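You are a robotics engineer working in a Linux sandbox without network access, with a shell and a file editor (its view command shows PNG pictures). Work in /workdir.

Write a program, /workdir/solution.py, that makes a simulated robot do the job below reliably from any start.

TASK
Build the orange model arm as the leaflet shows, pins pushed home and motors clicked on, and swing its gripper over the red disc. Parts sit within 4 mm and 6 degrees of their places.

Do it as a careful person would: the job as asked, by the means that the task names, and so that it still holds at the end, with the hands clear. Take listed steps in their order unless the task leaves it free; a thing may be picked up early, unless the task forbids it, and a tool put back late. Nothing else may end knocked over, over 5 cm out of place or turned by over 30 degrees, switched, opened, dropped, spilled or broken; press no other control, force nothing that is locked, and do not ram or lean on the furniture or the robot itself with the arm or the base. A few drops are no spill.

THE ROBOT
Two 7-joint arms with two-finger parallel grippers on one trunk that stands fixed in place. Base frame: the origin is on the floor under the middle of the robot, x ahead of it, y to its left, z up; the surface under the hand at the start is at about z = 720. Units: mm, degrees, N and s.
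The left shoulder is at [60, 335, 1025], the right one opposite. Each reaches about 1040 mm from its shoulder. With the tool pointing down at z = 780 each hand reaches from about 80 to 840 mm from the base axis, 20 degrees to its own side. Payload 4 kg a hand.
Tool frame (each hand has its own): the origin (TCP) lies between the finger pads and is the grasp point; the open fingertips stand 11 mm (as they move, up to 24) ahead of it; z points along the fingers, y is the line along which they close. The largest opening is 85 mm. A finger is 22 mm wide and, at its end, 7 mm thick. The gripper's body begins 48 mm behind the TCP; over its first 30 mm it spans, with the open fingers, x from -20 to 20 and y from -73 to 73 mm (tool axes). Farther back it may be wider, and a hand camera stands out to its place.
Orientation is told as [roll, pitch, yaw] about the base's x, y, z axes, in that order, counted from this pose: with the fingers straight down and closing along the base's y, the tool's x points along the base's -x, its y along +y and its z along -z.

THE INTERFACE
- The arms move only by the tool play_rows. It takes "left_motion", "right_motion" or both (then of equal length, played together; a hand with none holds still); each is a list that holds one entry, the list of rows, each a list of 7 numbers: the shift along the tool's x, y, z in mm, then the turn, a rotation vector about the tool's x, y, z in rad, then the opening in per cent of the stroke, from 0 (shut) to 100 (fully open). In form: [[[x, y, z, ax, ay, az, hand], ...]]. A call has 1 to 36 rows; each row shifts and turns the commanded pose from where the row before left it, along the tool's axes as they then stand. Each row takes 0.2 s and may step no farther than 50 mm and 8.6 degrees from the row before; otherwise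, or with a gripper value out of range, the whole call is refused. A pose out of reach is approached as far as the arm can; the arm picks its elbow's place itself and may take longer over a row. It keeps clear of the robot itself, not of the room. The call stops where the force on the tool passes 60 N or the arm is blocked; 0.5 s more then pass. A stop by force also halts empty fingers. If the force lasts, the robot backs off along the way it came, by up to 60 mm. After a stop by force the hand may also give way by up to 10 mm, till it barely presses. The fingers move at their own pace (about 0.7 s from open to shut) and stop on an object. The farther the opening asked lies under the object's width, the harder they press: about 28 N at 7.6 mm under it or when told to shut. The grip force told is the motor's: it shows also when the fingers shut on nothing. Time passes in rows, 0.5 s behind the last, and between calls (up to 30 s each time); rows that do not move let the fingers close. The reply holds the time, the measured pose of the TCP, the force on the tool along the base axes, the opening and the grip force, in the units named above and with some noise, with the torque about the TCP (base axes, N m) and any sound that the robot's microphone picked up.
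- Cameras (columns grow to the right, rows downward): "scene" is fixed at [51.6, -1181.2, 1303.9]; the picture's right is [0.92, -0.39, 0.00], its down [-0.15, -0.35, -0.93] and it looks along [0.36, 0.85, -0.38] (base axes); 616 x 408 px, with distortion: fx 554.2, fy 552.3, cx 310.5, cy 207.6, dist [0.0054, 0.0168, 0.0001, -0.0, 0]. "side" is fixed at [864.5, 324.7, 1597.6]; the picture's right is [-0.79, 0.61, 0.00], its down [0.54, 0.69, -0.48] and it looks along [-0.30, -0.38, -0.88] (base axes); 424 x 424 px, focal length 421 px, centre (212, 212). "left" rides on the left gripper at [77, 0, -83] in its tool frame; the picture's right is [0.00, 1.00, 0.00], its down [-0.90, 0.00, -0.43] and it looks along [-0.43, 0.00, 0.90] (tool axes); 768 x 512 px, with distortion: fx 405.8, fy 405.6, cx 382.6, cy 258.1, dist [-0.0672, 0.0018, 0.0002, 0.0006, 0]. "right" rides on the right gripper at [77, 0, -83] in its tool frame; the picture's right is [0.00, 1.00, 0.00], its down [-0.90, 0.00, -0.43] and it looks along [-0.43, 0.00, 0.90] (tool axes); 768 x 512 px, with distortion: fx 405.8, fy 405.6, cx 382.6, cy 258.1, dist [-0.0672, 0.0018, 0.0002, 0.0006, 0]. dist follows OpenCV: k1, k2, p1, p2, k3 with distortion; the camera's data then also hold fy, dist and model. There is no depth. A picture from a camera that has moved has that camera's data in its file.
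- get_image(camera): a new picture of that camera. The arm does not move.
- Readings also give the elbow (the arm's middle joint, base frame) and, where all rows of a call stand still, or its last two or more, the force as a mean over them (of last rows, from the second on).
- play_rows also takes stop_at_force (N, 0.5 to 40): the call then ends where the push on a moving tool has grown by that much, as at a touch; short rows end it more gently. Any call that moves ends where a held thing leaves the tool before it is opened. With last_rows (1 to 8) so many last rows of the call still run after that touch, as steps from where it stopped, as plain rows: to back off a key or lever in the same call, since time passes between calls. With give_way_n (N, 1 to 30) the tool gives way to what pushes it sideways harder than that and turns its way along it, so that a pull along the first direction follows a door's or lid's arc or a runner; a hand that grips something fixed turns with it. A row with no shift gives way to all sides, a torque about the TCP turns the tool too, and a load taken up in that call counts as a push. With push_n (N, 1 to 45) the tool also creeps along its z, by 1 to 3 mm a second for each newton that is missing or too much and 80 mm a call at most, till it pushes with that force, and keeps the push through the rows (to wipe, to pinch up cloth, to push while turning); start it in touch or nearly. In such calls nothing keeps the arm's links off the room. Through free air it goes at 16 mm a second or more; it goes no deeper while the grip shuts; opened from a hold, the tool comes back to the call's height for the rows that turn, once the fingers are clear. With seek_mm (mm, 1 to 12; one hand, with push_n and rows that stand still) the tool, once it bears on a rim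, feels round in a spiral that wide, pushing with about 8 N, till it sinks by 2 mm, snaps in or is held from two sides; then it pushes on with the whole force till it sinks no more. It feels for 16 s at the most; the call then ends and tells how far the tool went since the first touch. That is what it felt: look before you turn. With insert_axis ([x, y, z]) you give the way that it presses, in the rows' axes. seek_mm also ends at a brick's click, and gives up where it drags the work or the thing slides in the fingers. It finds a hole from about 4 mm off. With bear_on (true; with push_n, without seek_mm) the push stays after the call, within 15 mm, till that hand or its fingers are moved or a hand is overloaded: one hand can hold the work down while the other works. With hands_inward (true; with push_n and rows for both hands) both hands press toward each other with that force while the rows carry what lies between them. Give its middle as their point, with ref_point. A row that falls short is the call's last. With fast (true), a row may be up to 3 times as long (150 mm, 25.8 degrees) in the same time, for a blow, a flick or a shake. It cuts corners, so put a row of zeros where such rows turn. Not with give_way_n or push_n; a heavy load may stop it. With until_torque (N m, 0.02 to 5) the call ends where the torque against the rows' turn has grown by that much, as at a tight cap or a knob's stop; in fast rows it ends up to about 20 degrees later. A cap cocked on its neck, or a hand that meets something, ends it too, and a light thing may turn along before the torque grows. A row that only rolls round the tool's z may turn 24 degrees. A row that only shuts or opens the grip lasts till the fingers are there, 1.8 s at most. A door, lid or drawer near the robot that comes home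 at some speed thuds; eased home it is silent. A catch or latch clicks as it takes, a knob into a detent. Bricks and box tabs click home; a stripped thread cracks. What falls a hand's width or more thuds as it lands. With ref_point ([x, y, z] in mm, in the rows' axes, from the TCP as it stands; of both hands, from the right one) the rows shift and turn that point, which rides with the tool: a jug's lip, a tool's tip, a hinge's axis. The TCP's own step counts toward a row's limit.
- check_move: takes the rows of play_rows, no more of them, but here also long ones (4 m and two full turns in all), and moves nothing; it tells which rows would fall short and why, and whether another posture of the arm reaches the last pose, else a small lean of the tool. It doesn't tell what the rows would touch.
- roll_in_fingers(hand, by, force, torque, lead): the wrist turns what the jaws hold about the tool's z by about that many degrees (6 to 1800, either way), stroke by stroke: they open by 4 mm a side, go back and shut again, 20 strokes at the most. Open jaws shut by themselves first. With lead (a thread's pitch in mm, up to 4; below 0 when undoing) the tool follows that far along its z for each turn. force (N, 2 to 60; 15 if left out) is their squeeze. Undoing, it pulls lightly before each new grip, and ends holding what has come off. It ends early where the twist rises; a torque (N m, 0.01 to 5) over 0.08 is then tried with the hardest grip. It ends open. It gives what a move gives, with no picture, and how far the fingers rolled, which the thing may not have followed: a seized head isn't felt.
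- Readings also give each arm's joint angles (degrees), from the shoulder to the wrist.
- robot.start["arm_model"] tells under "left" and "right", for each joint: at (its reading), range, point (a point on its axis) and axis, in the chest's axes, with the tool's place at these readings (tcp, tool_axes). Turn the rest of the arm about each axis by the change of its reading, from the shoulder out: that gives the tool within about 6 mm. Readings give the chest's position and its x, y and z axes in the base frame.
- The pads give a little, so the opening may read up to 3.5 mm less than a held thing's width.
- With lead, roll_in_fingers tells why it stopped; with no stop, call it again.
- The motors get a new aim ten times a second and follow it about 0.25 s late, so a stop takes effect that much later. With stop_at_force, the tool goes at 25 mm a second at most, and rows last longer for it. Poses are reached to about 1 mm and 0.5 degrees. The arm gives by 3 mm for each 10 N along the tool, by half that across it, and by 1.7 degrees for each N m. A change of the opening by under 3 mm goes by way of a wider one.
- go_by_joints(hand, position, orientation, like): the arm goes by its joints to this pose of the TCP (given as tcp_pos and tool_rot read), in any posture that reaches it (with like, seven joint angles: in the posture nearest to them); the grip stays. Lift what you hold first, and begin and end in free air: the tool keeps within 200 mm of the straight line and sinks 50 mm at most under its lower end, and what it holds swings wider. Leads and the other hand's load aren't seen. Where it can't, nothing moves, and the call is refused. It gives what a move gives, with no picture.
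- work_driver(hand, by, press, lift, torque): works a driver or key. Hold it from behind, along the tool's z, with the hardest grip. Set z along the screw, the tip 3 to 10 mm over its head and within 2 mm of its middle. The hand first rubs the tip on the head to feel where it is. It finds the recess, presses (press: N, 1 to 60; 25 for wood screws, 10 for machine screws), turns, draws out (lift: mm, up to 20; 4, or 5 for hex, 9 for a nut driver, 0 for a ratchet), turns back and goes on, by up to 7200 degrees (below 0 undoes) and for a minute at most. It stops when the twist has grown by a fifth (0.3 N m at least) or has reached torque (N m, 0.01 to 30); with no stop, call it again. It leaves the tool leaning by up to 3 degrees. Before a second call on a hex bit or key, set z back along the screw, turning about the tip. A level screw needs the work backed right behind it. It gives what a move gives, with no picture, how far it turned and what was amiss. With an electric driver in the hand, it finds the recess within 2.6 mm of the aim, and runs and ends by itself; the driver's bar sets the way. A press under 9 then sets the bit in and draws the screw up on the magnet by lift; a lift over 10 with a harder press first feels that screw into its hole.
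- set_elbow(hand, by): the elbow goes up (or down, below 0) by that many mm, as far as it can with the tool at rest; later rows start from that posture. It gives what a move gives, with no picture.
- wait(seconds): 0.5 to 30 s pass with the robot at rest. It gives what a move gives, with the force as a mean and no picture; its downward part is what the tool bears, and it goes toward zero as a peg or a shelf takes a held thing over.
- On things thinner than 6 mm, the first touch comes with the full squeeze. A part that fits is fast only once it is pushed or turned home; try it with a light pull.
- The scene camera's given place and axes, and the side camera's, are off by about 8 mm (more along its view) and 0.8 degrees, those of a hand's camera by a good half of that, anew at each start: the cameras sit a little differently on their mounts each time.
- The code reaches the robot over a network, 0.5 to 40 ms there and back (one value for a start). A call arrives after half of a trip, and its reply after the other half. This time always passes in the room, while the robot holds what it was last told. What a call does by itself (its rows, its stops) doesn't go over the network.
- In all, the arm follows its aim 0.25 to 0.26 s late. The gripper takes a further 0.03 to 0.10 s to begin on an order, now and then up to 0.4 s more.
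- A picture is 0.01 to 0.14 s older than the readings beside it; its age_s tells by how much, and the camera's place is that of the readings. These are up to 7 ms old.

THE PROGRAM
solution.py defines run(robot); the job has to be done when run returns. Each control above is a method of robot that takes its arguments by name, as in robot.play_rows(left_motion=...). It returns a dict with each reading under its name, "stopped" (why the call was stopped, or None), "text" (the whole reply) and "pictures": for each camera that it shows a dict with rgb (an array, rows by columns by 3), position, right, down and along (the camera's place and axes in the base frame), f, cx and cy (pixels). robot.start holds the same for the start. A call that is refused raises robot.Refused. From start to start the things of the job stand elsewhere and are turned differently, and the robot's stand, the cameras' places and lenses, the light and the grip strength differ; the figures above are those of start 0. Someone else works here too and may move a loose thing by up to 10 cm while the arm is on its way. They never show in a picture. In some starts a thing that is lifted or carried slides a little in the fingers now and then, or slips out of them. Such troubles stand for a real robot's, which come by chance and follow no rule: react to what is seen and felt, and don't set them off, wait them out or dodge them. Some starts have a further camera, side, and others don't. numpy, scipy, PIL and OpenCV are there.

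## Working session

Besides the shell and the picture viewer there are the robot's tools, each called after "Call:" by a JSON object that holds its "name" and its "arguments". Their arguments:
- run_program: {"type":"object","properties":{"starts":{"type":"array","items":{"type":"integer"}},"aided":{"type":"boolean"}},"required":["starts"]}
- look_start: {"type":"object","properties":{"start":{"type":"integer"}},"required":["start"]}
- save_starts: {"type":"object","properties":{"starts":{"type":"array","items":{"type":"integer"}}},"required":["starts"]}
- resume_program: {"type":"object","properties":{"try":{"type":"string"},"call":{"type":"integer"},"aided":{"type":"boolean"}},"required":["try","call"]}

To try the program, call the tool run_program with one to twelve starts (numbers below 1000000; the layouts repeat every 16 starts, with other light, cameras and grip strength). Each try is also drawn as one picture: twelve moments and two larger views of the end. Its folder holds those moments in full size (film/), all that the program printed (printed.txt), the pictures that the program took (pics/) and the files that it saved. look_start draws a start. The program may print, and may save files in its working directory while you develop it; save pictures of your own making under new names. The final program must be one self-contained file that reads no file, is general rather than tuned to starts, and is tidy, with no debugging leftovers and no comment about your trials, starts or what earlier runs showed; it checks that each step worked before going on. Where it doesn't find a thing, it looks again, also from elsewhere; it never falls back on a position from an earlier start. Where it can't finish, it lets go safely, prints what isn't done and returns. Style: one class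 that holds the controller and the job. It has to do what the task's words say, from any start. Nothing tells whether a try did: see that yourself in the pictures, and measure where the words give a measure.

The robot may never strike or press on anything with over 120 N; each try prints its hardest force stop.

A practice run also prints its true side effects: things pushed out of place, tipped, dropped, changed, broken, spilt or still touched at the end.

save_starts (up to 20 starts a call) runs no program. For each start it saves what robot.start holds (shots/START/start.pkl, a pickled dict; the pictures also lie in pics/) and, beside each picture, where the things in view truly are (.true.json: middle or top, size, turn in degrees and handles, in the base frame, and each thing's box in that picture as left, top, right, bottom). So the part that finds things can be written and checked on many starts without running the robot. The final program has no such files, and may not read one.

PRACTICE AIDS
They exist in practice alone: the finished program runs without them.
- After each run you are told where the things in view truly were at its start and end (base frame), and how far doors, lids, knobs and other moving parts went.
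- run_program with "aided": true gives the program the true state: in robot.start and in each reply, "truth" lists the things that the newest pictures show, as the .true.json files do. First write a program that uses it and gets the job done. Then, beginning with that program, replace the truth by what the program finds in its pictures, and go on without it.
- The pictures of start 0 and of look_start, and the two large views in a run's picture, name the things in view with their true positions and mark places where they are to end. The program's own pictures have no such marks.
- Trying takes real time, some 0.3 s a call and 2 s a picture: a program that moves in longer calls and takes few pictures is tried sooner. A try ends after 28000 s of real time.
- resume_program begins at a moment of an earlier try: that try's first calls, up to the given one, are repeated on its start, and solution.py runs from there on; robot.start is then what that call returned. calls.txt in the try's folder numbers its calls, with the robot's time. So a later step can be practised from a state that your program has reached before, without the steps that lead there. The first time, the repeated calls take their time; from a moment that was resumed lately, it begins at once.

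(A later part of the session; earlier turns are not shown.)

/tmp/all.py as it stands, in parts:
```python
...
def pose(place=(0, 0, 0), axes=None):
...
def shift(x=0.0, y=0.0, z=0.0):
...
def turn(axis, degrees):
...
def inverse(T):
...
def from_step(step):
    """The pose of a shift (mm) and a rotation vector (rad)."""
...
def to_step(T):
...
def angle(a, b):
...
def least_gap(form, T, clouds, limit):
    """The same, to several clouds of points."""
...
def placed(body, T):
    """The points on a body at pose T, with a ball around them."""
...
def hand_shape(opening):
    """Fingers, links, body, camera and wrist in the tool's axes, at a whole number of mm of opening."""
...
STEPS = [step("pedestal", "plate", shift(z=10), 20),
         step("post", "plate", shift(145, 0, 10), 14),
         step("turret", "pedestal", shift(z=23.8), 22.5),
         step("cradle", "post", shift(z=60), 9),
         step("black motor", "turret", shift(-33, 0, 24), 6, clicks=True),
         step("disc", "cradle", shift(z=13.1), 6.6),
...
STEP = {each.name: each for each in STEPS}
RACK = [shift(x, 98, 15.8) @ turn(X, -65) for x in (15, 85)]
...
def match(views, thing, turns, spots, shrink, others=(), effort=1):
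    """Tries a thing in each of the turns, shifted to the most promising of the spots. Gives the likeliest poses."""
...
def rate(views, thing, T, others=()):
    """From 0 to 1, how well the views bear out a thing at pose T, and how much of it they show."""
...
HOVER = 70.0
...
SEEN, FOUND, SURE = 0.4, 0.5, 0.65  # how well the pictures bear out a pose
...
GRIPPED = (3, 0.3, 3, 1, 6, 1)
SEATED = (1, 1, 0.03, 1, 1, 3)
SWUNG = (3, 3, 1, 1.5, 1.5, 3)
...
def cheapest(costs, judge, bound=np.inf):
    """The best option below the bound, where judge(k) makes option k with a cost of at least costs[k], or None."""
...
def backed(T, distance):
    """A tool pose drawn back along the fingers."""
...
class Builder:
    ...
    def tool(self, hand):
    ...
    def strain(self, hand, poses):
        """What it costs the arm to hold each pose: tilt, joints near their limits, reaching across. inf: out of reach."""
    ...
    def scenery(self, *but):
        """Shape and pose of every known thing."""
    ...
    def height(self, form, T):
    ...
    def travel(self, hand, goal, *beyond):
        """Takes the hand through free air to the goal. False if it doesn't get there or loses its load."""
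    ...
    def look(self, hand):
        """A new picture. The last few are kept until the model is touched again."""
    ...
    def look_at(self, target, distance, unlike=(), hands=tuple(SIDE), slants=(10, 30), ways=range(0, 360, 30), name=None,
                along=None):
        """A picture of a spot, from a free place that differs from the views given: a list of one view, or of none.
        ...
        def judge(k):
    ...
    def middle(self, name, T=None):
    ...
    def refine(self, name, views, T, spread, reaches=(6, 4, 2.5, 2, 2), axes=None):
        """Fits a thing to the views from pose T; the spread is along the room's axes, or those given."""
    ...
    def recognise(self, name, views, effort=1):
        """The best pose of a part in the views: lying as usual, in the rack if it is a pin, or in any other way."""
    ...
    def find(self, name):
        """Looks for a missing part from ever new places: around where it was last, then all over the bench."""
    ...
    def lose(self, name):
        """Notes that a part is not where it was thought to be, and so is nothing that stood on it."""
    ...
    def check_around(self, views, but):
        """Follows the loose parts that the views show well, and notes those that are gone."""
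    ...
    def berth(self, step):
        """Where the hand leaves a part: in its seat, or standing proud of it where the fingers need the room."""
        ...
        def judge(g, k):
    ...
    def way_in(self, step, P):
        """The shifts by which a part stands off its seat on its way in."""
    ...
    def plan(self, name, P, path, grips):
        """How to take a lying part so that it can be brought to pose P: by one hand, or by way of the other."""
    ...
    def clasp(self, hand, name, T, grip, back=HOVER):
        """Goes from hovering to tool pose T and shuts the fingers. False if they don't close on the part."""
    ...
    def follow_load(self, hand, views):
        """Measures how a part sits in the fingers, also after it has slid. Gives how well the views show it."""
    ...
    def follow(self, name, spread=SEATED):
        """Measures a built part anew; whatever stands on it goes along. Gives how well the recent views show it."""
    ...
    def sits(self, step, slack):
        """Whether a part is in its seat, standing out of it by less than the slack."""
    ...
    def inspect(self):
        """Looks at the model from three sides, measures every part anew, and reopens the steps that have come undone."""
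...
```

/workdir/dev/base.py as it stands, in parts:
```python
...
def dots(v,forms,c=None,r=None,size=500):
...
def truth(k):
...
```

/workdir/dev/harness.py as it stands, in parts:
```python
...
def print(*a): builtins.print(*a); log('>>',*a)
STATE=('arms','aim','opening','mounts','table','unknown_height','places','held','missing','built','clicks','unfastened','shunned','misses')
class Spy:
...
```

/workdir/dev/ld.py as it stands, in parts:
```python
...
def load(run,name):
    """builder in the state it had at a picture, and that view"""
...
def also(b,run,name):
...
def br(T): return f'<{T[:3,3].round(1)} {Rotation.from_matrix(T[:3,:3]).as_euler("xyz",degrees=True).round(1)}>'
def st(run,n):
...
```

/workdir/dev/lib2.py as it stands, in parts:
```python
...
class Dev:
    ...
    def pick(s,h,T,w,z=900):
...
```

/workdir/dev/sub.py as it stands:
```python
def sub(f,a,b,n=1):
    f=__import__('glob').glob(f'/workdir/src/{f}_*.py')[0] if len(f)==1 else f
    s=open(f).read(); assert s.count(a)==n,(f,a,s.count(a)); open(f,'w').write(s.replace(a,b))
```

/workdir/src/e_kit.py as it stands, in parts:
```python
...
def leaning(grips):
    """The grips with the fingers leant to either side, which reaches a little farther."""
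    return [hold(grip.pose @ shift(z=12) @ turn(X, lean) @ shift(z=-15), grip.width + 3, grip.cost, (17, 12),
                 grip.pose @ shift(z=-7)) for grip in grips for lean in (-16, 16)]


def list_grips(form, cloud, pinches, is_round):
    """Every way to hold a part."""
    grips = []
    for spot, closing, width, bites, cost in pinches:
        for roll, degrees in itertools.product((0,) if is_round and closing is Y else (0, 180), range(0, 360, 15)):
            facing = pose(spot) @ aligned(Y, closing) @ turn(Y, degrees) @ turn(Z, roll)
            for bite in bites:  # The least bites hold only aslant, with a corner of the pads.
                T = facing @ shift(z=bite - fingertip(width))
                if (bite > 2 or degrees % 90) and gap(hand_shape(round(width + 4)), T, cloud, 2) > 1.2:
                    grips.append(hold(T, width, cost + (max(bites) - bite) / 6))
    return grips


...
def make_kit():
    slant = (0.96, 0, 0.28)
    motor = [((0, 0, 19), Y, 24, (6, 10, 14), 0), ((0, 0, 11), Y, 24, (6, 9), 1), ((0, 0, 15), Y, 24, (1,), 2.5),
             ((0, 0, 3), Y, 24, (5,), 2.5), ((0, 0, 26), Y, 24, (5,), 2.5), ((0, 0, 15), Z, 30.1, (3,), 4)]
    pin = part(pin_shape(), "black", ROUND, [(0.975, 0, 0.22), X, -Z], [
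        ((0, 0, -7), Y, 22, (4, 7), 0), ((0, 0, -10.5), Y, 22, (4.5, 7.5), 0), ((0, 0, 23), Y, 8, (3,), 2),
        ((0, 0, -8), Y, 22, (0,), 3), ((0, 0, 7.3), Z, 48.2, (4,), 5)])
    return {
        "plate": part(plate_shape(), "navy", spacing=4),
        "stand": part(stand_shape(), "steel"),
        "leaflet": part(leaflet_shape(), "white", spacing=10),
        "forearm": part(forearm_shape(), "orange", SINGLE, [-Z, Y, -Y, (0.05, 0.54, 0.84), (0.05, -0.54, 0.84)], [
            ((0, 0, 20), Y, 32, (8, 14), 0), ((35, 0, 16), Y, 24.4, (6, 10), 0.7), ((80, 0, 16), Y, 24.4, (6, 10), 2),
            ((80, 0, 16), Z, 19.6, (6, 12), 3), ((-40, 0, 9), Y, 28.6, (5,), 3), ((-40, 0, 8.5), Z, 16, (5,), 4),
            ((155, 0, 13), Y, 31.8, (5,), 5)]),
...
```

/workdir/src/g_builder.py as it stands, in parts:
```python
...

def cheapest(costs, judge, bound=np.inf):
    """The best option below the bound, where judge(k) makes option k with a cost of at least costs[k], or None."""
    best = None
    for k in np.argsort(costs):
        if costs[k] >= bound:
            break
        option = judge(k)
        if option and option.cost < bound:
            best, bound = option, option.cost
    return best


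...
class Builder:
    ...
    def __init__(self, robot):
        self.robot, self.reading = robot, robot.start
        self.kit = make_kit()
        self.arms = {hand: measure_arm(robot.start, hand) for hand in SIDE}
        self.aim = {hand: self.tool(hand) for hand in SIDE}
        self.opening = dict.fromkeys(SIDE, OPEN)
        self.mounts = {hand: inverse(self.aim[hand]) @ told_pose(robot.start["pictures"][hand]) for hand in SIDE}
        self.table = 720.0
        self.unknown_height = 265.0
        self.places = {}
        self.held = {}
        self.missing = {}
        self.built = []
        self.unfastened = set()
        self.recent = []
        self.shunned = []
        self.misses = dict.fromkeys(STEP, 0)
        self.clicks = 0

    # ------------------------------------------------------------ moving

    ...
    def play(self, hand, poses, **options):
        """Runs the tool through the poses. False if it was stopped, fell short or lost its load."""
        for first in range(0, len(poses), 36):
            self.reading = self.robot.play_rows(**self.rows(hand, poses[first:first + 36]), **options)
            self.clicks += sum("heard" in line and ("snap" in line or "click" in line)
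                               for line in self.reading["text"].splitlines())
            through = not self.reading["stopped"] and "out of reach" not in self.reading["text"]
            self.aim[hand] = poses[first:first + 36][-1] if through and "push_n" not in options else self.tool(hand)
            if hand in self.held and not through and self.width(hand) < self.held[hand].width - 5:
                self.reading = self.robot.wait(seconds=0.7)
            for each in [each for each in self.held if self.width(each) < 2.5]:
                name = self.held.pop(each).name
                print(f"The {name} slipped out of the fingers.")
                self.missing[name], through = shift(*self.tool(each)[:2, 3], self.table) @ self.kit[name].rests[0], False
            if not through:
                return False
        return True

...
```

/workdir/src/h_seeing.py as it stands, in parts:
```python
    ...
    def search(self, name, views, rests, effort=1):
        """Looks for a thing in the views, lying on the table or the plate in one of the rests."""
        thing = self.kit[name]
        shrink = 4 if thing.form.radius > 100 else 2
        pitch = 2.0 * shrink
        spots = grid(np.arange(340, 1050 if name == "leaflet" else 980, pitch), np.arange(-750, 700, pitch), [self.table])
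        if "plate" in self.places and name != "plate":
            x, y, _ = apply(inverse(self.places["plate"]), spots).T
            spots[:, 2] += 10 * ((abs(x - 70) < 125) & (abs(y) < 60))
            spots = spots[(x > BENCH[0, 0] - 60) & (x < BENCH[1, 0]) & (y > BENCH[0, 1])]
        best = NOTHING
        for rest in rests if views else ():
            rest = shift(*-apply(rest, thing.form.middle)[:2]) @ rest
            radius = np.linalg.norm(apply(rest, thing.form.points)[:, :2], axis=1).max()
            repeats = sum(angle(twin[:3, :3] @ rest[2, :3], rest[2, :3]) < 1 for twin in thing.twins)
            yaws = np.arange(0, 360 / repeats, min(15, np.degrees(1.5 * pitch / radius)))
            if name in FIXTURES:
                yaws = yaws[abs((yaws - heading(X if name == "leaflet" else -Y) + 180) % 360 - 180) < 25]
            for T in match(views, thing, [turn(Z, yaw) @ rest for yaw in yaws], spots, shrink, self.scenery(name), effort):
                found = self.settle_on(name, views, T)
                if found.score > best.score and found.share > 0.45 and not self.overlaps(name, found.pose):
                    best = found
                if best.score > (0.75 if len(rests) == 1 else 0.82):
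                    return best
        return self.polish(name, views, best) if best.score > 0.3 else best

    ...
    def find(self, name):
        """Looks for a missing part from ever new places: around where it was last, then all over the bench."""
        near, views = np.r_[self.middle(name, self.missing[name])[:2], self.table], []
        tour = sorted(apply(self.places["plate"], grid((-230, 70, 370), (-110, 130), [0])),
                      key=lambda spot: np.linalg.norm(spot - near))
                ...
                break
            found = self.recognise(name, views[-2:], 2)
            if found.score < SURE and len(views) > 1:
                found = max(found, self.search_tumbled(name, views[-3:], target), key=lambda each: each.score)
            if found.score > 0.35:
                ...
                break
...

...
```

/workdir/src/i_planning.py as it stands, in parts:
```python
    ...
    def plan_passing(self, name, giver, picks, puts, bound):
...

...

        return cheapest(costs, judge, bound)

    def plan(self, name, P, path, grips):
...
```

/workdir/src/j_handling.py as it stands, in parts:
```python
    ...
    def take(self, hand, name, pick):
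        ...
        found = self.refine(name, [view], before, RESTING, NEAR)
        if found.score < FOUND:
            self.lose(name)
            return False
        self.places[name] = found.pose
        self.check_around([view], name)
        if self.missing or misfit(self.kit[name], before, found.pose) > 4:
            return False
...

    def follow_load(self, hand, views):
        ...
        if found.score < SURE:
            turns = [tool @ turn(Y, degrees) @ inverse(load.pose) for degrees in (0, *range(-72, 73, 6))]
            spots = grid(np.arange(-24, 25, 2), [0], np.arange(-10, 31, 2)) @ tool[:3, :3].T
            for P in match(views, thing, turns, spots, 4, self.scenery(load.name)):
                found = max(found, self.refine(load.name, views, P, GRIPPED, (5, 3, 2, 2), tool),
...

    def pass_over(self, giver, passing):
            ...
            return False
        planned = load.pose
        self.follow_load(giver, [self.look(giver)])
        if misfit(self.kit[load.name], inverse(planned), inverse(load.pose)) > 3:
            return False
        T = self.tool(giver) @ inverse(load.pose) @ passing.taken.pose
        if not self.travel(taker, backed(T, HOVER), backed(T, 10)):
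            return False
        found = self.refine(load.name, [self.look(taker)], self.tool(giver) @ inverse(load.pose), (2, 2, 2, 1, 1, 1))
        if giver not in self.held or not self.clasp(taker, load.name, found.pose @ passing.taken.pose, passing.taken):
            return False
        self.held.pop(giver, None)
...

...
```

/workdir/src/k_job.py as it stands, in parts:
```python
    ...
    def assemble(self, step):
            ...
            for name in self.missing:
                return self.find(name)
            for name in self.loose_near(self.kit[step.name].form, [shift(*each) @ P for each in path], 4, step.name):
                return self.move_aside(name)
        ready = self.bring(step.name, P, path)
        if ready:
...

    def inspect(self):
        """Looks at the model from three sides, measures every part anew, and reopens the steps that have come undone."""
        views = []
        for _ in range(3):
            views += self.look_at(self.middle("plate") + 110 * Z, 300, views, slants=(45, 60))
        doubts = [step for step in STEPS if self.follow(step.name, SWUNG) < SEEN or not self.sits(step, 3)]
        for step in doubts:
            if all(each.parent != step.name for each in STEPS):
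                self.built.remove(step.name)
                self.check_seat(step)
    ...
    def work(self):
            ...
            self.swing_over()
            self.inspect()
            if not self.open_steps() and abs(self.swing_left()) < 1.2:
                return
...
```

```bash
cd /workdir && cat src/f_search.py | sed -n 1,150p
```

```text
# ---------------------------------------------------------------- finding things in pictures

SIGHTS = np.array([(np.sqrt(1 - z * z) * np.cos(2.39996 * k), np.sqrt(1 - z * z) * np.sin(2.39996 * k), z)
                   for k, z in enumerate(np.linspace(-0.99, 0.99, 100))], np.float32)
UNSEEN = np.array(8 * [0.2] + 5 * [0.4], np.float32)


def ramp(value, low, high):
    return np.clip((value - low) / (high - low), 0, 1)


def paint_layers(image, usual):
    """How well each pixel fits each paint. Glare washes colours out, so pale pixels count a little for them."""
    hue, rich, bright = cv2.split(cv2.cvtColor(image / usual, cv2.COLOR_RGB2HSV))
    dull = ramp(rich * np.minimum(bright, 1), 0.3, 0.18)
    washed = 0.25 * ramp(rich, 0.25, 0.12) * ramp(bright, 1.0, 1.2)
    coloured = [np.maximum(washed, ramp(abs((hue - middle + 180) % 360 - 180), width + 8, width)
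                           * ramp(rich, least, least + 0.12) * ramp(bright, 0.15, 0.3))
                for middle, width, least in ((26, 14, 0.22), (352, 12, 0.14), (218, 18, 0.1))]
    return np.dstack(coloured + [dull * ramp(bright, 0.85, 0.6), dull * ramp(bright, 0.3, 0.5)])


def edge_layers(image):
    """How well each pixel lies near an edge in each of eight directions."""
    gx, gy = (cv2.Sobel(image, -1, *order, scale=1 / 8) for order in ((1, 0), (0, 1)))
    xx, yy, xy = (cv2.transform(product, np.full((1, 3), 1 / 3)) for product in (gx * gx, gy * gy, gx * gy))
    strength, doubled = ramp(np.sqrt(xx + yy), 2.0, 8.0), np.arctan2(2 * xy, xx - yy)
    layers = [cv2.GaussianBlur(cv2.dilate(strength * ramp(np.cos(doubled - k * np.pi / 4), 0.5, 0.9), np.ones((2, 2))),
                               (0, 0), 0.9) for k in range(8)]
    return np.dstack([layers[k] - 0.4 * layers[k - 4] for k in range(8)])


def clues(view, shrink, others):
    """The edge and paint layers of the shrunk picture, and where neither the hands nor known things are in the way."""
    if shrink not in view.levels:
        image = cv2.resize(view.image, None, fx=1 / shrink, fy=1 / shrink, interpolation=cv2.INTER_AREA)
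        view.levels[shrink] = np.dstack([edge_layers(image), paint_layers(image, view.light)]).astype(np.float16)
    layers = view.levels[shrink].astype(np.float32)
    free = np.pad(np.ones(np.subtract(layers.shape[:2], 2), np.uint8), 1)
    for form, T, *_ in view.screens + others:
        C = inverse(view.camera) @ T
        for s in form.solids:
            points = apply(C, s.points)
            if points[:, 2].max() > 20:
                rim = cv2.convexHull((pixels(view, points[points[:, 2] > 20]) / shrink).astype(np.int32))
                cv2.polylines(free, [rim], True, 0, 2)
                if s.paint != "navy":
                    cv2.fillConvexPoly(free, rim, 0)
    layers[free == 0] = UNSEEN
    return layers, free.astype(np.float32)


def templates(thing, sights):
    """Edge points, their directions, painted points and their paints, of a thing as seen from each of the SIGHTS."""
    for sight in set(sights.tolist()) - thing.drawn:
        eye = thing.form.middle + 350 * SIGHTS[sight]
        line = outline(thing.form, eye, thing.form.radius / 15)
        share = np.cumsum(line.weight * (1 + line.rim))
        edge = np.searchsorted(share, (np.arange(40) + 0.5) / 40 * share[-1])
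        some = np.arange(0, len(thing.cloud), len(thing.cloud) // 100)
        shown = some[~hidden(thing.form, thing.cloud[some], eye)]
        shown = shown[np.linspace(0, len(shown) - 1, 12).astype(int)]
        for store, value in zip(thing.templates, (line.points[edge], line.along[edge], thing.cloud[shown],
                                                  8 + thing.paints[shown])):
            store[sight] = value
        thing.drawn.add(sight)
    return thing.templates


def look_up(layers, u, v, layer=0):
    rows, columns, depth = np.atleast_3d(layers).shape
    u, v = np.clip(u, 0, columns - 1).astype(np.int32), np.clip(v, 0, rows - 1).astype(np.int32)
    return layers.ravel()[(v * columns + u) * depth + layer]


def projector(view, shrink):
    """The matrix that takes points of the room to homogeneous pixels of the shrunk picture."""
    lens = np.eye(4)
    lens[:2, :3] = np.c_[np.diag(view.focal), view.centre + 0.5] / shrink
    return lens @ inverse(view.camera)


def likeness(view, shrink, layers, thing, poses):
    """How well the picture shows the thing at each of the poses."""
    P = projector(view, shrink)[:3].astype(np.float32) @ poses
    eyes = np.einsum("nji,nj->ni", poses[:, :3, :3], view.camera[:3, 3].astype(np.float32) - poses[:, :3, 3])
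    sights = np.argmax((eyes - thing.form.middle.astype(np.float32)) @ SIGHTS.T, 1)
    points, along, painted, paint = templates(thing, sights)

    def project(stored, which, weight=1):
        return np.moveaxis(P[which, :, :3] @ stored[sights[which]].swapaxes(1, 2) + weight * P[which, :, 3:], 1, 0)

    u, v, depth = project(painted, slice(None))
    score = look_up(layers, u / depth, v / depth, paint[sights]).mean(1)
    good = score > 0.3
    (u, v, depth), (du, dv, dz) = project(points, good), project(along, good, 0)
    u, v = u / depth, v / depth
    direction = (np.arctan2(du - u * dz, v * dz - dv) * np.float32(8 / np.pi) + 8.5).astype(np.int32) & 7
    score[good] = look_up(layers, u, v, direction).mean(1) * (0.3 + 0.7 * score[good])
    return score * good


def prospects(views, thing, middles, shrink, others):
    """The spots, the most promising first, where a thing's middle may be, and a function that scores poses at them."""
    stacks, weights, promise = [], [], 0
    for view in views:
        layers, free = clues(view, shrink, list(others))
        P = projector(view, shrink).astype(np.float32)
        u, v, depth = P[:3, :3] @ middles.T.astype(np.float32) + P[:3, 3:]
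        depth = np.maximum(depth, 50)
        u, v = u / depth, v / depth
        size = int(thing.form.radius * view.focal[0] / np.median(depth).clip(150, 400) / shrink) | 1
        shown, paint, edges = (cv2.blur(layer * free, (k * size, k * size), borderType=cv2.BORDER_CONSTANT) for layer, k in (
            (1, 2), (layers[..., 8 + thing.paint], 1), (np.maximum.reduce(cv2.split(layers)[:8]), 2)))
        shown = np.pad(shown[1:-1, 1:-1], 1)
        weights.append(look_up(shown, u, v) ** 2 * (300 / np.maximum(depth, 300)) ** 2)
        likely = np.sqrt(np.abs(paint * edges))
        promise += weights[-1] * look_up(likely / (cv2.blur(likely, (5 * size, 5 * size)) + 0.1), u, v)
        stacks.append(layers)
    weights = np.array(weights)
    order = np.argsort(-promise / (weights.sum(0) + 0.05))
    weights *= weights >= np.maximum(np.sort(weights, 0)[-3:][0], 0.03)

    def score(poses, spots):
        total, poses = np.zeros(len(poses)), poses.astype(np.float32)
        for view, layers, weight in zip(views, stacks, weights[:, spots]):
            for some in np.array_split(np.nonzero(weight)[0], len(poses) // 4000 + 1):
                total[some] += weight[some] * likeness(view, shrink, layers, thing, poses[some])
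        return total / (weights[:, spots].sum(0) + 0.05)

    return order, score


def distinct(thing, poses, scores, count, spacing):
    """The few best poses that differ from each other by the spacing."""
    best = []
    for k in np.argsort(-scores)[:150]:
        if scores[k] > 0.1 and len(best) < count and all(misfit(thing, poses[k], other) > spacing for other in best):
            best.append(poses[k])
    return best


def match(views, thing, turns, spots, shrink, others=(), effort=1):
    """Tries a thing in each of the turns, shifted to the most promising of the spots. Gives the likeliest poses."""
    order, score = prospects(views, thing, spots + apply(turns[0], thing.form.middle), shrink, others)
    order = order[:effort * min(30000 // len(turns), 6000)]
    poses, order = np.repeat(turns, len(order), 0), np.tile(order, len(turns))
    poses[:, :3, 3] += spots[order]
```

```bash
cd /workdir && cat > /tmp/t1.py <<'E'
exec(open('/workdir/dev/ld.py').read())
ims=[]
for run,g,t in (('024_start8','386','390'),('024_start8','408','412'),('024_start2','498','501'),('024_start2','510','513')):
    b,v=load(run,t); vg=also(b,run,g); giver=vg.hand; L=b.held[giver]; tool=b.tool(giver); T=tool@inverse(L.pose)
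    res=[]
    for dz in (-6,0,4,8,12):
        for a in (-6,-3,0,3,6):
            P=tool@shift(z=dz)@turn(Y,a)@inverse(L.pose)
            f=b.refine(L.name,[vg,v],P,GRIPPED,(5,3,2,2),tool); d=to_step(inverse(tool)@f.pose@inverse(T)@tool)
            res.append((round(f.score,2),d[:3].round(1).tolist(),(d[3:]*57.3).round(1).tolist(),[round(rate([x],b.kit[L.name],f.pose,b.scenery(L.name))[0],2) for x in (vg,v)],f.pose))
    res.sort(key=lambda r:-r[0]); print(run,t,br(L.pose),[round(rate([x],b.kit[L.name],T,b.scenery(L.name))[0],2) for x in (vg,v)]); [print('  ',r[:4]) for r in res[:3]]
    if t in('412','501'): ims.append(np.hstack([cv2.resize(dots(x,[(b.kit[L.name].form,res[0][4])]),(690,460)) for x in (vg,v)]))
cv2.imwrite('v/a.png',np.vstack(ims)[...,::-1])
E
python3 /tmp/t1.py
```

```text
024_start8 390 <[80.8  8.  15.6] [90.6  0.1  2.3]> [np.float64(0.61), np.float64(0.12)]
   (np.float64(0.73), [0.6, -0.2, 4.5], [0.8, 3.6, 0.3], [np.float64(0.53), np.float64(0.82)])
   (np.float64(0.73), [0.5, -0.3, 4.5], [0.9, 3.5, 0.4], [np.float64(0.55), np.float64(0.81)])
   (np.float64(0.68), [0.7, -0.0, 4.3], [-0.2, 4.1, 0.4], [np.float64(0.55), np.float64(0.72)])
024_start8 412 <[82.5  8.4 15.6] [91.3  0.5 -2.8]> [np.float64(0.59), np.float64(0.13)]
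   (np.float64(0.78), [0.5, -0.2, 4.2], [1.1, 3.5, -0.3], [np.float64(0.65), np.float64(0.8)])
   (np.float64(0.78), [0.6, -0.2, 4.2], [1.1, 3.5, -0.3], [np.float64(0.66), np.float64(0.8)])
   (np.float64(0.77), [0.6, -0.1, 4.2], [0.3, 3.8, -0.3], [np.float64(0.7), np.float64(0.74)])
024_start2 501 <[80.9  7.9 15.7] [90.9 -0.   3.2]> [np.float64(0.69), np.float64(0.26)]
   (np.float64(0.77), [-0.3, 0.3, 4.7], [0.8, 3.7, -0.3], [np.float64(0.66), np.float64(0.77)])
   (np.float64(0.76), [-0.2, 0.3, 4.8], [0.3, 3.8, -0.3], [np.float64(0.66), np.float64(0.75)])
   (np.float64(0.76), [-0.3, 0.3, 4.7], [0.7, 3.7, -0.3], [np.float64(0.66), np.float64(0.76)])
024_start2 513 <[81.1  7.8 15.6] [91.3  0.3  2.5]> [np.float64(0.64), np.float64(0.23)]
   (np.float64(0.79), [-0.2, 0.4, 4.5], [1.4, 3.6, -0.4], [np.float64(0.65), np.float64(0.8)])
   (np.float64(0.79), [-0.0, 0.4, 4.6], [1.1, 3.6, -0.4], [np.float64(0.64), np.float64(0.81)])
   (np.float64(0.78), [-0.2, 0.4, 4.6], [1.1, 3.6, -0.4], [np.float64(0.63), np.float64(0.8)])
```

```bash
cd /workdir && cp -r src /tmp/src_024 && cat > /tmp/e1.py <<'E'
exec(open('/workdir/dev/sub.py').read())
# 7 patience
sub('g','''def cheapest(costs, judge, bound=np.inf):
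    """The best option below the bound, where judge(k) makes option k with a cost of at least costs[k], or None."""
    best = None
    for k in np.argsort(costs):
        if costs[k] >= bound:
            break
        option = judge(k)
        if option and option.cost < bound:
''','''def cheapest(costs, judge, bound=np.inf, enough=np.inf):
    """The best option below the bound, where judge(k) makes option k with a cost of at least costs[k], or None."""
    best = None
    for k in np.argsort(costs):
        if costs[k] >= bound or not enough:
            break
        option = judge(k)
        enough -= bool(option)
        if option and option.cost < bound:
''')
sub('i','''        return cheapest(costs, judge, bound)
''','''        return cheapest(costs, judge, bound, 15)
''')
# 6 grips
sub('e','''        for roll, degrees in itertools.product((0,) if is_round and closing is Y else (0, 180), range(0, 360, 15)):
''','''        coaxial = is_round and closing is Z and not spot[0]
        for roll, degrees in itertools.product((0,) if is_round and closing is Y else (0, 180),
                                               (0, 15) if coaxial else range(0, 360, 15)):
''')
sub('e',"(0, 15) if coaxial","(0,) if coaxial")
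sub('e','''((0, 0, -10.5), Y, 22, (4.5, 7.5), 0), ((0, 0, 23), Y, 8, (3,), 2),
        ((0, 0, -8), Y, 22, (0,), 3),''','''((0, 0, -10.5), Y, 22, (4.5, 7.5), 0), ((0, 0, -13), Y, 22, (5,), 1),
        ((0, 0, 23), Y, 8, (3,), 2), ((0, 0, -8), Y, 22, (0,), 3),''')
sub('e','''    """The grips with the fingers leant to either side, which reaches a little farther."""''','''    """The good grips with the fingers leant to either side, which reaches a little farther."""''')
sub('e','''for grip in grips for lean in (-16, 16)]''','''for grip in grips if grip.cost < 2.5 for lean in (-16, 16)]''')
sub('j','''        if found.score < FOUND:
            self.lose(name)
            return False
        self.places[name] = found.pose
        self.check_around([view], name)
''','''        if found.share < 0.3:  # The fingers hide it.
            found.pose = before
        elif found.score < FOUND:
            self.lose(name)
            return False
        self.places[name] = found.pose
        self.check_around([view], name)
''')
# 5 hand-over
sub('j','''            turns = [tool @ turn(Y, degrees) @ inverse(load.pose) for degrees in (0, *range(-72, 73, 6))]
''','''            turns = [tool @ turn(Y, degrees) @ inverse(load.pose)
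                     for degrees in (0, *np.arange(-72, 73, min(6, 300 / thing.form.radius)))]
''')
sub('j','''        planned = load.pose
        self.follow_load(giver, [self.look(giver)])
''','''        planned, views = load.pose, [self.look(giver)]
        self.follow_load(giver, views)
''')
sub('j','''        if not self.travel(taker, backed(T, HOVER), backed(T, 10)):
            return False
        found = self.refine(load.name, [self.look(taker)], self.tool(giver) @ inverse(load.pose), (2, 2, 2, 1, 1, 1))
        if giver not in self.held or not self.clasp(taker, load.name, found.pose @ passing.taken.pose, passing.taken):
''','''        if not (self.travel(taker, backed(T, HOVER), backed(T, 10)) and giver in self.held):
            return False
        views.append(self.look(taker))
        self.follow_load(giver, views)
        found = self.refine(load.name, views[1:], self.tool(giver) @ inverse(load.pose), (2, 2, 2, 1, 1, 1))
        if not self.clasp(taker, load.name, found.pose @ passing.taken.pose, passing.taken):
''')
# 1
sub('h','''                break
            found = self.recognise(name, views[-2:], 2)
''','''                break
            self.check_around(views[-2:], name)
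            found = self.recognise(name, views[-2:], 2)
''')
# 4
sub('g','''        self.clicks = 0
''','''        self.clicks = 0
        self.jolted = False
''')
sub('g','''                self.missing[name], through = shift(*self.tool(each)[:2, 3], self.table) @ self.kit[name].rests[0], False
''','''                self.missing[name] = shift(*self.tool(each)[:2, 3], self.table) @ self.kit[name].rests[0]
                self.jolted, through = True, False
''')
sub('k','''                return self.find(name)
''','''                return self.find(name)
            if self.jolted and self.built:
                return self.inspect(SEATED)
''')
sub('k','''    def inspect(self):
        """Looks at the model from three sides, measures every part anew, and reopens the steps that have come undone."""
        views = []
        for _ in range(3):
            views += self.look_at(self.middle("plate") + 110 * Z, 300, views, slants=(45, 60))
        doubts = [step for step in STEPS if self.follow(step.name, SWUNG) < SEEN or not self.sits(step, 3)]
        for step in doubts:
            if all(each.parent != step.name for each in STEPS):
''','''    def inspect(self, spread):
        """Looks at the model from three sides, measures its parts anew, and reopens the steps that have come undone."""
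        views, self.jolted = [], False
        for _ in range(3):
            views += self.look_at(self.middle("plate") + (30 + 6 * len(self.built)) * Z, 300, views, slants=(45, 60))
        doubts = [step for step in STEPS if step.name in self.built
                  and (self.follow(step.name, spread) < SEEN or not self.sits(step, 3))]
        for step in doubts[::-1]:
            if all(STEP[name].parent != step.name for name in self.built):
''')
sub('k','''            self.inspect()
''','''            self.inspect(SWUNG)
''')
E
python3 /tmp/e1.py && sed -i "s/'shunned','misses')/'shunned','misses','jolted')/" dev/harness.py && cat > /tmp/t1.py <<'E'
exec(open('/workdir/dev/ld.py').read())
for run,g,t in (('024_start8','386','390'),('024_start8','408','412'),('024_start2','498','501'),('024_start2','510','513')):
    b,v=load(run,t); vg=also(b,run,g); giver=vg.hand; L=b.held[giver]; tool=b.tool(giver); T=tool@inverse(L.pose)
    t0=time.time(); keep=L.pose; sc=b.follow_load(giver,[vg,v]); d=to_step(inverse(L.pose)@keep); print('    follow_load',round(sc,2),d[:3].round(1),(d[3:]*57.3).round(1),round(time.time()-t0,1))
for run,n in (('024_start1',457),('022_start33',372)):
    b=st(run,n); name='elbow pin'; S=STEP[name]; P=b.berth(S); path=b.way_in(S,P); grips=b.kit[name].grips
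    t0=time.time(); p=b.plan(name,P,path,grips); print(len(grips),p.hand,p.cost,br(p.pick.pose),br(p.pick.grip.pose),p.pick.opening,time.time()-t0)
E
python3 /tmp/t1.py
```

```text
    follow_load 0.57 [-1.  -0.5  7.4] [0.9 1.6 0.5] 1.1
    follow_load 0.42 [ 0.  -0.3 -0.3] [-0.  -0.1 -0. ] 1.1
    follow_load 0.77 [-0.3  0.3  4.7] [ 0.8  3.7 -0.3] 1.1
    follow_load 0.79 [-0.2  0.4  4.5] [ 1.4  3.6 -0.4] 1.2Traceback (most recent call last):
  File "/tmp/t1.py", line 7, in <module>
    t0=time.time(); p=b.plan(name,P,path,grips); print(len(grips),p.hand,p.cost,br(p.pick.pose),br(p.pick.grip.pose),p.pick.opening,time.time()-t0)
                                                                  ^^^^^^
AttributeError: 'NoneType' object has no attribute 'hand'
```

```bash
cd /workdir && sed -n 150,215p src/f_search.py; cat > /tmp/t1.py <<'E'
exec(open('/workdir/dev/ld.py').read())
b=st('024_start1',457); name='elbow pin'; th=b.kit[name]; grips=th.grips; P=b.places[name]
cl=[placed(b.kit['stand'],b.places['stand'])]; own=placed(th,P)
out=[]
for g,G in enumerate(grips):
    poses=P@th.twins@G.pose; c=np.minimum(b.strain('left',poses),b.strain('right',poses))
    for k in np.nonzero(c<np.inf)[0]:
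        T=poses[k]; gs=[round(least_gap(hand_shape(round(G.width+s)),backed(T,bk),cl,9),1) for s,bk in ((0,0),(7,0),(7,10),(7,35))]
        if min(gs)>-1 and G.width<30: out.append((min(gs),g,G.pose[:3,3].round().tolist(),k,round(angle(T[:3,2],-Z)),round(c[k],1),gs,b.height(hand_shape(22),T).round(1),b.strain('left',backed(T,70)).round(1),b.strain('right',backed(T,70)).round(1)))
for o in sorted(out,key=lambda o:-o[0])[:12]: print(*o[1:])
E
python3 /tmp/t1.py | sed 's/np.float64//g'
```

```text
    poses[:, :3, 3] += spots[order]
    return distinct(thing, poses, score(poses, order), 2 + 2 * effort, 6 * shrink)


def match_tumbled(views, thing, spots, others):
    """The likeliest poses in any attitude: random ones about the spots, which climb from coarse pictures to fine."""
    def scattered(turns, middles):
        poses = np.tile(np.eye(4), (len(middles), 1, 1))
        poses[:, :3, :3], poses[:, :3, 3] = turns.as_matrix(), middles - turns.apply(thing.form.middle)
        return poses

    random, radius = np.random.default_rng(len(spots)), thing.form.radius
    coarse = 8 if radius > 100 else 4 if radius > 35 else 2
    order, score = prospects(views, thing, spots, coarse, others)
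    homes = order[(1500 * random.random(300000) ** 2).astype(int)]
    turns, middles = Rotation.from_quat(random.normal(size=(len(homes), 4))), spots[homes]
    scores = score(scattered(turns, middles), homes)
    for count, shrink, stride in ((4000, coarse, 0.14), (2000, coarse, 0.08), (1000, coarse // 2, 0.06),
                                  (400, coarse // 2, 0.03), (200, 2, 0.02)):
        score, kept = prospects(views, thing, spots, max(shrink, 2), others)[1], np.repeat(np.argsort(-scores)[:count], 40)
        steps = random.normal(0, stride, (len(kept), 6)) * (np.arange(len(kept)) % 40 > 0)[:, None]
        turns = turns[kept] * Rotation.from_rotvec(steps[:, 3:])
        middles, homes = middles[kept] + 0.5 * radius * steps[:, :3], homes[kept]
        scores = score(scattered(turns, middles), homes)
        best = scores.reshape(-1, 40).argmax(1) + 40 * np.arange(count)
        turns, middles, homes, scores = turns[best], middles[best], homes[best], scores[best]
    return distinct(thing, scattered(turns, middles), scores, 8, radius / 5)


def misfit(thing, A, B):
    """How far (mm) the ends of a thing lie apart between two poses, whichever way round it looks the same."""
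    ends = thing.form.middle + np.vstack([np.eye(3), -np.eye(3)]) * thing.form.reach
    if thing.is_round:
        return np.linalg.norm(apply(A, ends[[2, 5]]) - apply(B, ends[[2, 5]]), axis=1).max()
    return min(np.linalg.norm(apply(A, ends) - apply(B @ twin, ends), axis=1).max() for twin in thing.twins)


def edge_hits(view, line):
    """From 0 to 1, how well the picture bears out each edge point."""
    offset, strength = find_edges(view, line, 2.5)
    at, along = line.uv + offset[:, None] * line.normal, line.normal[:, ::-1] * (0.5, -0.5)
    askew = np.sqrt(np.mean((sample(view.image, at + along) - sample(view.image, at - along)) ** 2, 1))
    return ramp(strength, 1.5, 5) * ramp(abs(offset) / line.zoom, 1.8, 0.8) * ramp(askew / (strength + 1), 0.7, 0.35)


def marks_seen(views, form, T):
    """How well the views bear out the marks on a shape's faces; with none in sight, as well as by chance."""
    hits, weights = [0.25], [5.0]
    for view in views:
        line = trace(view, form, T)
        if len(line.uv) >= 8:
            hits.extend(edge_hits(view, line))
            weights.extend(line.weight * (line.owner < 0))
    return np.average(hits, weights=weights)


def rate(views, thing, T, others=()):
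    """From 0 to 1, how well the views bear out a thing at pose T, and how much of it they show."""
    scores, shares = [], []
    for view in views:
        line = trace(view, thing.form, T, others)
        if len(line.uv) < 8:
            continue
        some = np.arange(0, len(thing.cloud), len(thing.cloud) // 200)
        some = some[~hidden(thing.form, thing.cloud[some], inverse(line.C)[:3, 3])]
        uv = pixels(view, apply(line.C, thing.cloud[some]))
103 [-18.0, 0.0, -8.0] 7 18 3.2 [(3.7), (3.7), (4.9), 9] -0.3 inf 2.6
113 [18.0, 0.0, -8.0] 19 18 3.2 [(3.7), (3.7), (4.9), 9] -0.3 inf 2.6
103 [-18.0, 0.0, -8.0] 6 8 0.3 [(3.1), (2.8), (4.6), 9] 3.9 0.3 inf
113 [18.0, 0.0, -8.0] 18 8 0.3 [(3.1), (2.8), (4.6), 9] 3.9 0.3 inf
102 [-19.0, 0.0, -13.0] 7 28 1.2 [(2.7), (2.7), (5.8), 9] -2.6 1.2 1.2
114 [19.0, 0.0, -13.0] 19 28 1.2 [(2.7), (2.7), (5.8), 9] -2.6 1.2 1.2
102 [-19.0, 0.0, -13.0] 6 23 0.6 [(2.5), (2.5), (6.5), 9] 1.5 0.6 1.3
114 [19.0, 0.0, -13.0] 18 23 0.6 [(2.5), (2.5), (6.5), 9] 1.5 0.6 1.3
103 [-18.0, 0.0, -8.0] 8 31 4.0 [(2.1), (2.1), (3.6), 9] -4.0 inf inf
113 [18.0, 0.0, -8.0] 20 31 1.3 [(2.1), (2.1), (3.6), 9] -4.0 inf 0.9
62 [-19.0, 0.0, -5.0] 7 18 3.5 [(1.7), (1.7), (2.9), 9] 1.2 inf 2.8
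82 [19.0, 0.0, -5.0] 19 18 3.5 [(1.7), (1.7), (2.9), 9] 1.2 inf 2.8
```

```bash
cd /workdir && cat > /tmp/t1.py <<'E'
exec(open('/workdir/dev/base.py').read())
for k in range(16):
    print(k,[(np.round(t['centre'],1).tolist(),t['yaw']) for t in truth(k) if t['name']=='joint pin'])
E
python3 /tmp/t1.py; grep -h "recognise( .* pin" runs/024_start*/log.txt | grep -v "score=0.[0-4]" | sed 's/.*= {pose=//' | cut -c1-80 | head -24
```

```text
0 [([666.0, 215.0, 740.0], -90.0), ([665.0, 145.0, 739.0], -90.0)]
1 [([766.0, 165.0, 740.0], -90.0), ([765.0, 95.0, 739.0], -90.0)]
2 [([666.0, 115.0, 740.0], -90.0), ([665.0, 45.0, 739.0], -90.0)]
3 [([665.0, 315.0, 740.0], -90.0), ([665.0, 245.0, 739.0], -90.0)]
4 [([666.0, 215.0, 740.0], -90.0), ([665.0, 145.0, 739.0], -90.0)]
5 [([716.0, 215.0, 740.0], -90.0), ([715.0, 145.0, 739.0], -90.0)]
6 [([715.0, 265.0, 740.0], -90.0), ([715.0, 195.0, 739.0], -90.0)]
7 [([666.0, 215.0, 740.0], -90.0), ([665.0, 145.0, 739.0], -90.0)]
8 [([666.0, 165.0, 740.0], -90.0), ([665.0, 95.0, 739.0], -90.0)]
9 [([666.0, 215.0, 740.0], -90.0), ([665.0, 145.0, 739.0], -90.0)]
10 [([666.0, 115.0, 740.0], -90.0), ([665.0, 45.0, 739.0], -90.0)]
11 [([716.0, 215.0, 740.0], -90.0), ([715.0, 145.0, 739.0], -90.0)]
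12 [([716.0, 215.0, 740.0], -90.0), ([715.0, 145.0, 739.0], -90.0)]
13 [([716.0, 215.0, 740.0], -90.0), ([715.0, 145.0, 739.0], -90.0)]
14 [([716.0, 265.0, 740.0], -90.0), ([715.0, 195.0, 739.0], -90.0)]
15 [([666.0, 165.0, 740.0], -90.0), ([665.0, 95.0, 739.0], -90.0)]
<[758.5 164.6 736.1] [-66.    1.5 -92.2]> score=0.70 share=1.93} cpu 1.8
<[758.5  94.4 736.1] [-66.7   1.4 -92.3]> score=0.68 share=1.94} cpu 2.5
<[758.3  94.1 735.8] [-64.8  -0.5 -88.6]> score=0.68 share=1.00} cpu 0.5
<[758.7  94.2 735.8] [-67.8  -1.6 -85.9]> score=0.81 share=1.41} cpu 0.8
<[759.2  94.3 735.8] [-64.9  -0.8 -88.2]> score=0.73 share=1.00} cpu 0.5
<[758.8  94.1 735.6] [-68.   -1.7 -86.5]> score=0.74 share=1.41} cpu 1.0
<[758.7  93.9 735.7] [-64.7  -0.7 -88.5]> score=0.66 share=1.00} cpu 0.4
<[758.8  93.7 735.7] [-65.5  -1.  -87.7]> score=0.69 share=1.41} cpu 0.7
<[658.6 115.5 736.4] [-65.1  -0.4 -89. ]> score=0.64 share=2.00} cpu 0.8
<[658.3  45.5 736.6] [-66.9  -0.6 -88.4]> score=0.66 share=1.95} cpu 3.0
<[709.  214.9 736.6] [-66.9   1.1 -92.6]> score=0.66 share=2.00} cpu 1.2
<[708.6 145.6 736.2] [-66.3  -0.6 -88.3]> score=0.67 share=1.92} cpu 2.7
<[708.9 214.7 736.2] [-66.1   1.3 -92.8]> score=0.69 share=2.00} cpu 1.3
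<[708.4 145.2 736.3] [-65.3   0.  -90.3]> score=0.67 share=1.96} cpu 3.3
<[708.6 215.1 736.9] [-65.1   0.7 -91.6]> score=0.62 share=1.99} cpu 1.0
<[708.6 215.1 736.9] [-65.1   0.7 -91.6]> score=0.62 share=1.99} cpu 1.1
<[708.6 215.9 736.5] [-67.1  -0.9 -87.9]> score=0.70 share=1.99} cpu 0.7
<[708.5 144.9 736.5] [-66.3   1.4 -92.6]> score=0.59 share=2.00} cpu 1.8
<[743.2  48.8 730.8] [-180.    77.3  172.6]> score=0.76 share=1.00} cpu 2.6
<[745.3  48.3 731.3] [-0.7 90.  -0.2]> score=0.66 share=1.41} cpu 24.1
<[325.6 247.1 731.7] [ 180.    77.3 -168.1]> score=0.50 share=1.01} cpu 14.1
<[325.6 247.1 731.7] [ 180.    77.3 -168.1]> score=0.50 share=1.01} cpu 15.0
<[658.7 115.5 736.4] [-68.   0. -89.]> score=0.58 share=2.00} cpu 1.4
<[658.8  45.6 736.3] [-66.1  -0.7 -88.9]> score=0.65 share=1.94} cpu 2.4
```

```bash
cd /workdir && cat > /tmp/e1.py <<'E'
exec(open('/workdir/dev/sub.py').read())
sub('e',"((0, 0, -13), Y, 22, (5,), 1)","((0, 0, -13), Y, 22, (3.5,), 1)")
sub('f','''def match(views, thing, turns, spots, shrink, others=(), effort=1):''','''def match(views, thing, turns, spots, shrink, others=(), effort=1, spacing=12):''')
sub('f','''2 + 2 * effort, 6 * shrink)''','''2 + 2 * effort, spacing)''')
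sub('h','''spots, shrink, self.scenery(name), effort):''','''spots, shrink, self.scenery(name), effort,
                           6 * shrink):''')
sub('j','''match(views, thing, turns, spots, 4, self.scenery(load.name)):''','''match(views, thing, turns, spots, 4, self.scenery(load.name), 2, 6):''')
E
python3 /tmp/e1.py; cat > /tmp/t1.py <<'E'
exec(open('/workdir/dev/ld.py').read())
for run,g,t in (('024_start8','386','390'),('024_start8','408','412'),('024_start2','498','501'),('024_start2','510','513')):
    b,v=load(run,t); vg=also(b,run,g); giver=vg.hand; L=b.held[giver]; tool=b.tool(giver); T=tool@inverse(L.pose)
    t0=time.time(); keep=L.pose; sc=b.follow_load(giver,[vg,v]); d=to_step(inverse(L.pose)@keep); print('    follow_load',round(sc,2),d[:3].round(1),(d[3:]*57.3).round(1),round(time.time()-t0,1))
r=np.random.default_rng(0)
for k in range(12):
    b=st('024_start1',457); name='elbow pin'; S=STEP[name]; P=b.berth(S); path=b.way_in(S,P); grips=b.kit[name].grips
    if k:
        Q=b.places['stand']@RACK[1]; c=pose(b.middle(name,Q)); b.places[name]=c@from_step(r.normal(0,1,6)*(0.6,0.6,0.4,0.02,0.02,0.045))@inverse(c)@Q
    t0=time.time(); p=b.plan(name,P,path,grips); print(len(grips),br(b.places[name]),p and (p.hand,round(p.cost,1),br(p.pick.pose),p.pick.grip.pose[:3,3].round(),p.pick.opening,round(time.time()-t0)))
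E
python3 /tmp/t1.py | sed 's/np.float64//g'
```

```text
    follow_load 0.38 [-0.  0.  0.] [-0. -0.  0.] 1.4
    follow_load 0.42 [ 0.  -0.3 -0.3] [-0.  -0.1 -0. ] 1.3
    follow_load 0.77 [-0.3  0.3  4.7] [ 0.8  3.7 -0.3] 1.5
    follow_load 0.79 [-0.2  0.4  4.5] [ 1.4  3.6 -0.4] 1.5
159 <[758.6  94.3 736.1] [-66.7   1.4 -93.2]> ('right', (8.6), '<[738.6  95.1 749.7] [-178.5  -23.3   -3.8]>', array([ 20.,   0., -13.]), 29, 10)
159 <[759.   94.8 736. ] [-64.4   0.1 -89. ]> ('right', (7.4), '<[738.4  94.4 748.9] [-179.9  -25.6    0.9]>', array([ 20.,   0., -13.]), 35, 1)
159 <[759.7  95.4 735.5] [-64.3  -1.5 -89.8]> None
159 <[757.5  94.9 735.3] [-64.4  -0.8 -90.8]> None
159 <[759.1  95.6 735.7] [-64.2   1.6 -89. ]> None
159 <[759.4  94.9 735.5] [-64.5  -1.1 -89.4]> None
159 <[758.2  94.8 735.8] [-65.2   0.6 -89. ]> ('right', (9.4), '<[737.8  94.3 749. ] [-179.3  -24.8    0.7]>', array([ 20.,   0., -13.]), 35, 11)
159 <[758.6  94.5 736. ] [-63.5   1.7 -86. ]> ('left', (11.5), '<[775.   94.8 766.8] [-178.3  -11.5    3.6]>', array([20.,  0., 28.]), 28, 10)
159 <[759.6  94.8 736.1] [-66.7  -0.3 -84.9]> ('right', (9.8), '<[739.6  93.1 749.8] [179.7 -23.3   5.2]>', array([ 20.,   0., -13.]), 42, 11)
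159 <[759.9  95.5 736. ] [-65.   -1.4 -88.3]> ('right', (7.8), '<[739.5  95.2 749.1] [178.5 -25.    2.4]>', array([ 20.,   0., -13.]), 29, 1)
159 <[758.2  95.4 735.8] [-63.6   0.8 -91.6]> ('left', (11.0), '<[774.6  94.5 766.6] [-179.2  -11.3   -1.8]>', array([20.,  0., 28.]), 28, 10)
159 <[758.6  94.3 736.6] [-65.4  -0.6 -90.6]> ('right', (7.9), '<[738.2  94.7 749.8] [179.4 -24.6  -0.3]>', array([ 20.,   0., -13.]), 29, 2)
```

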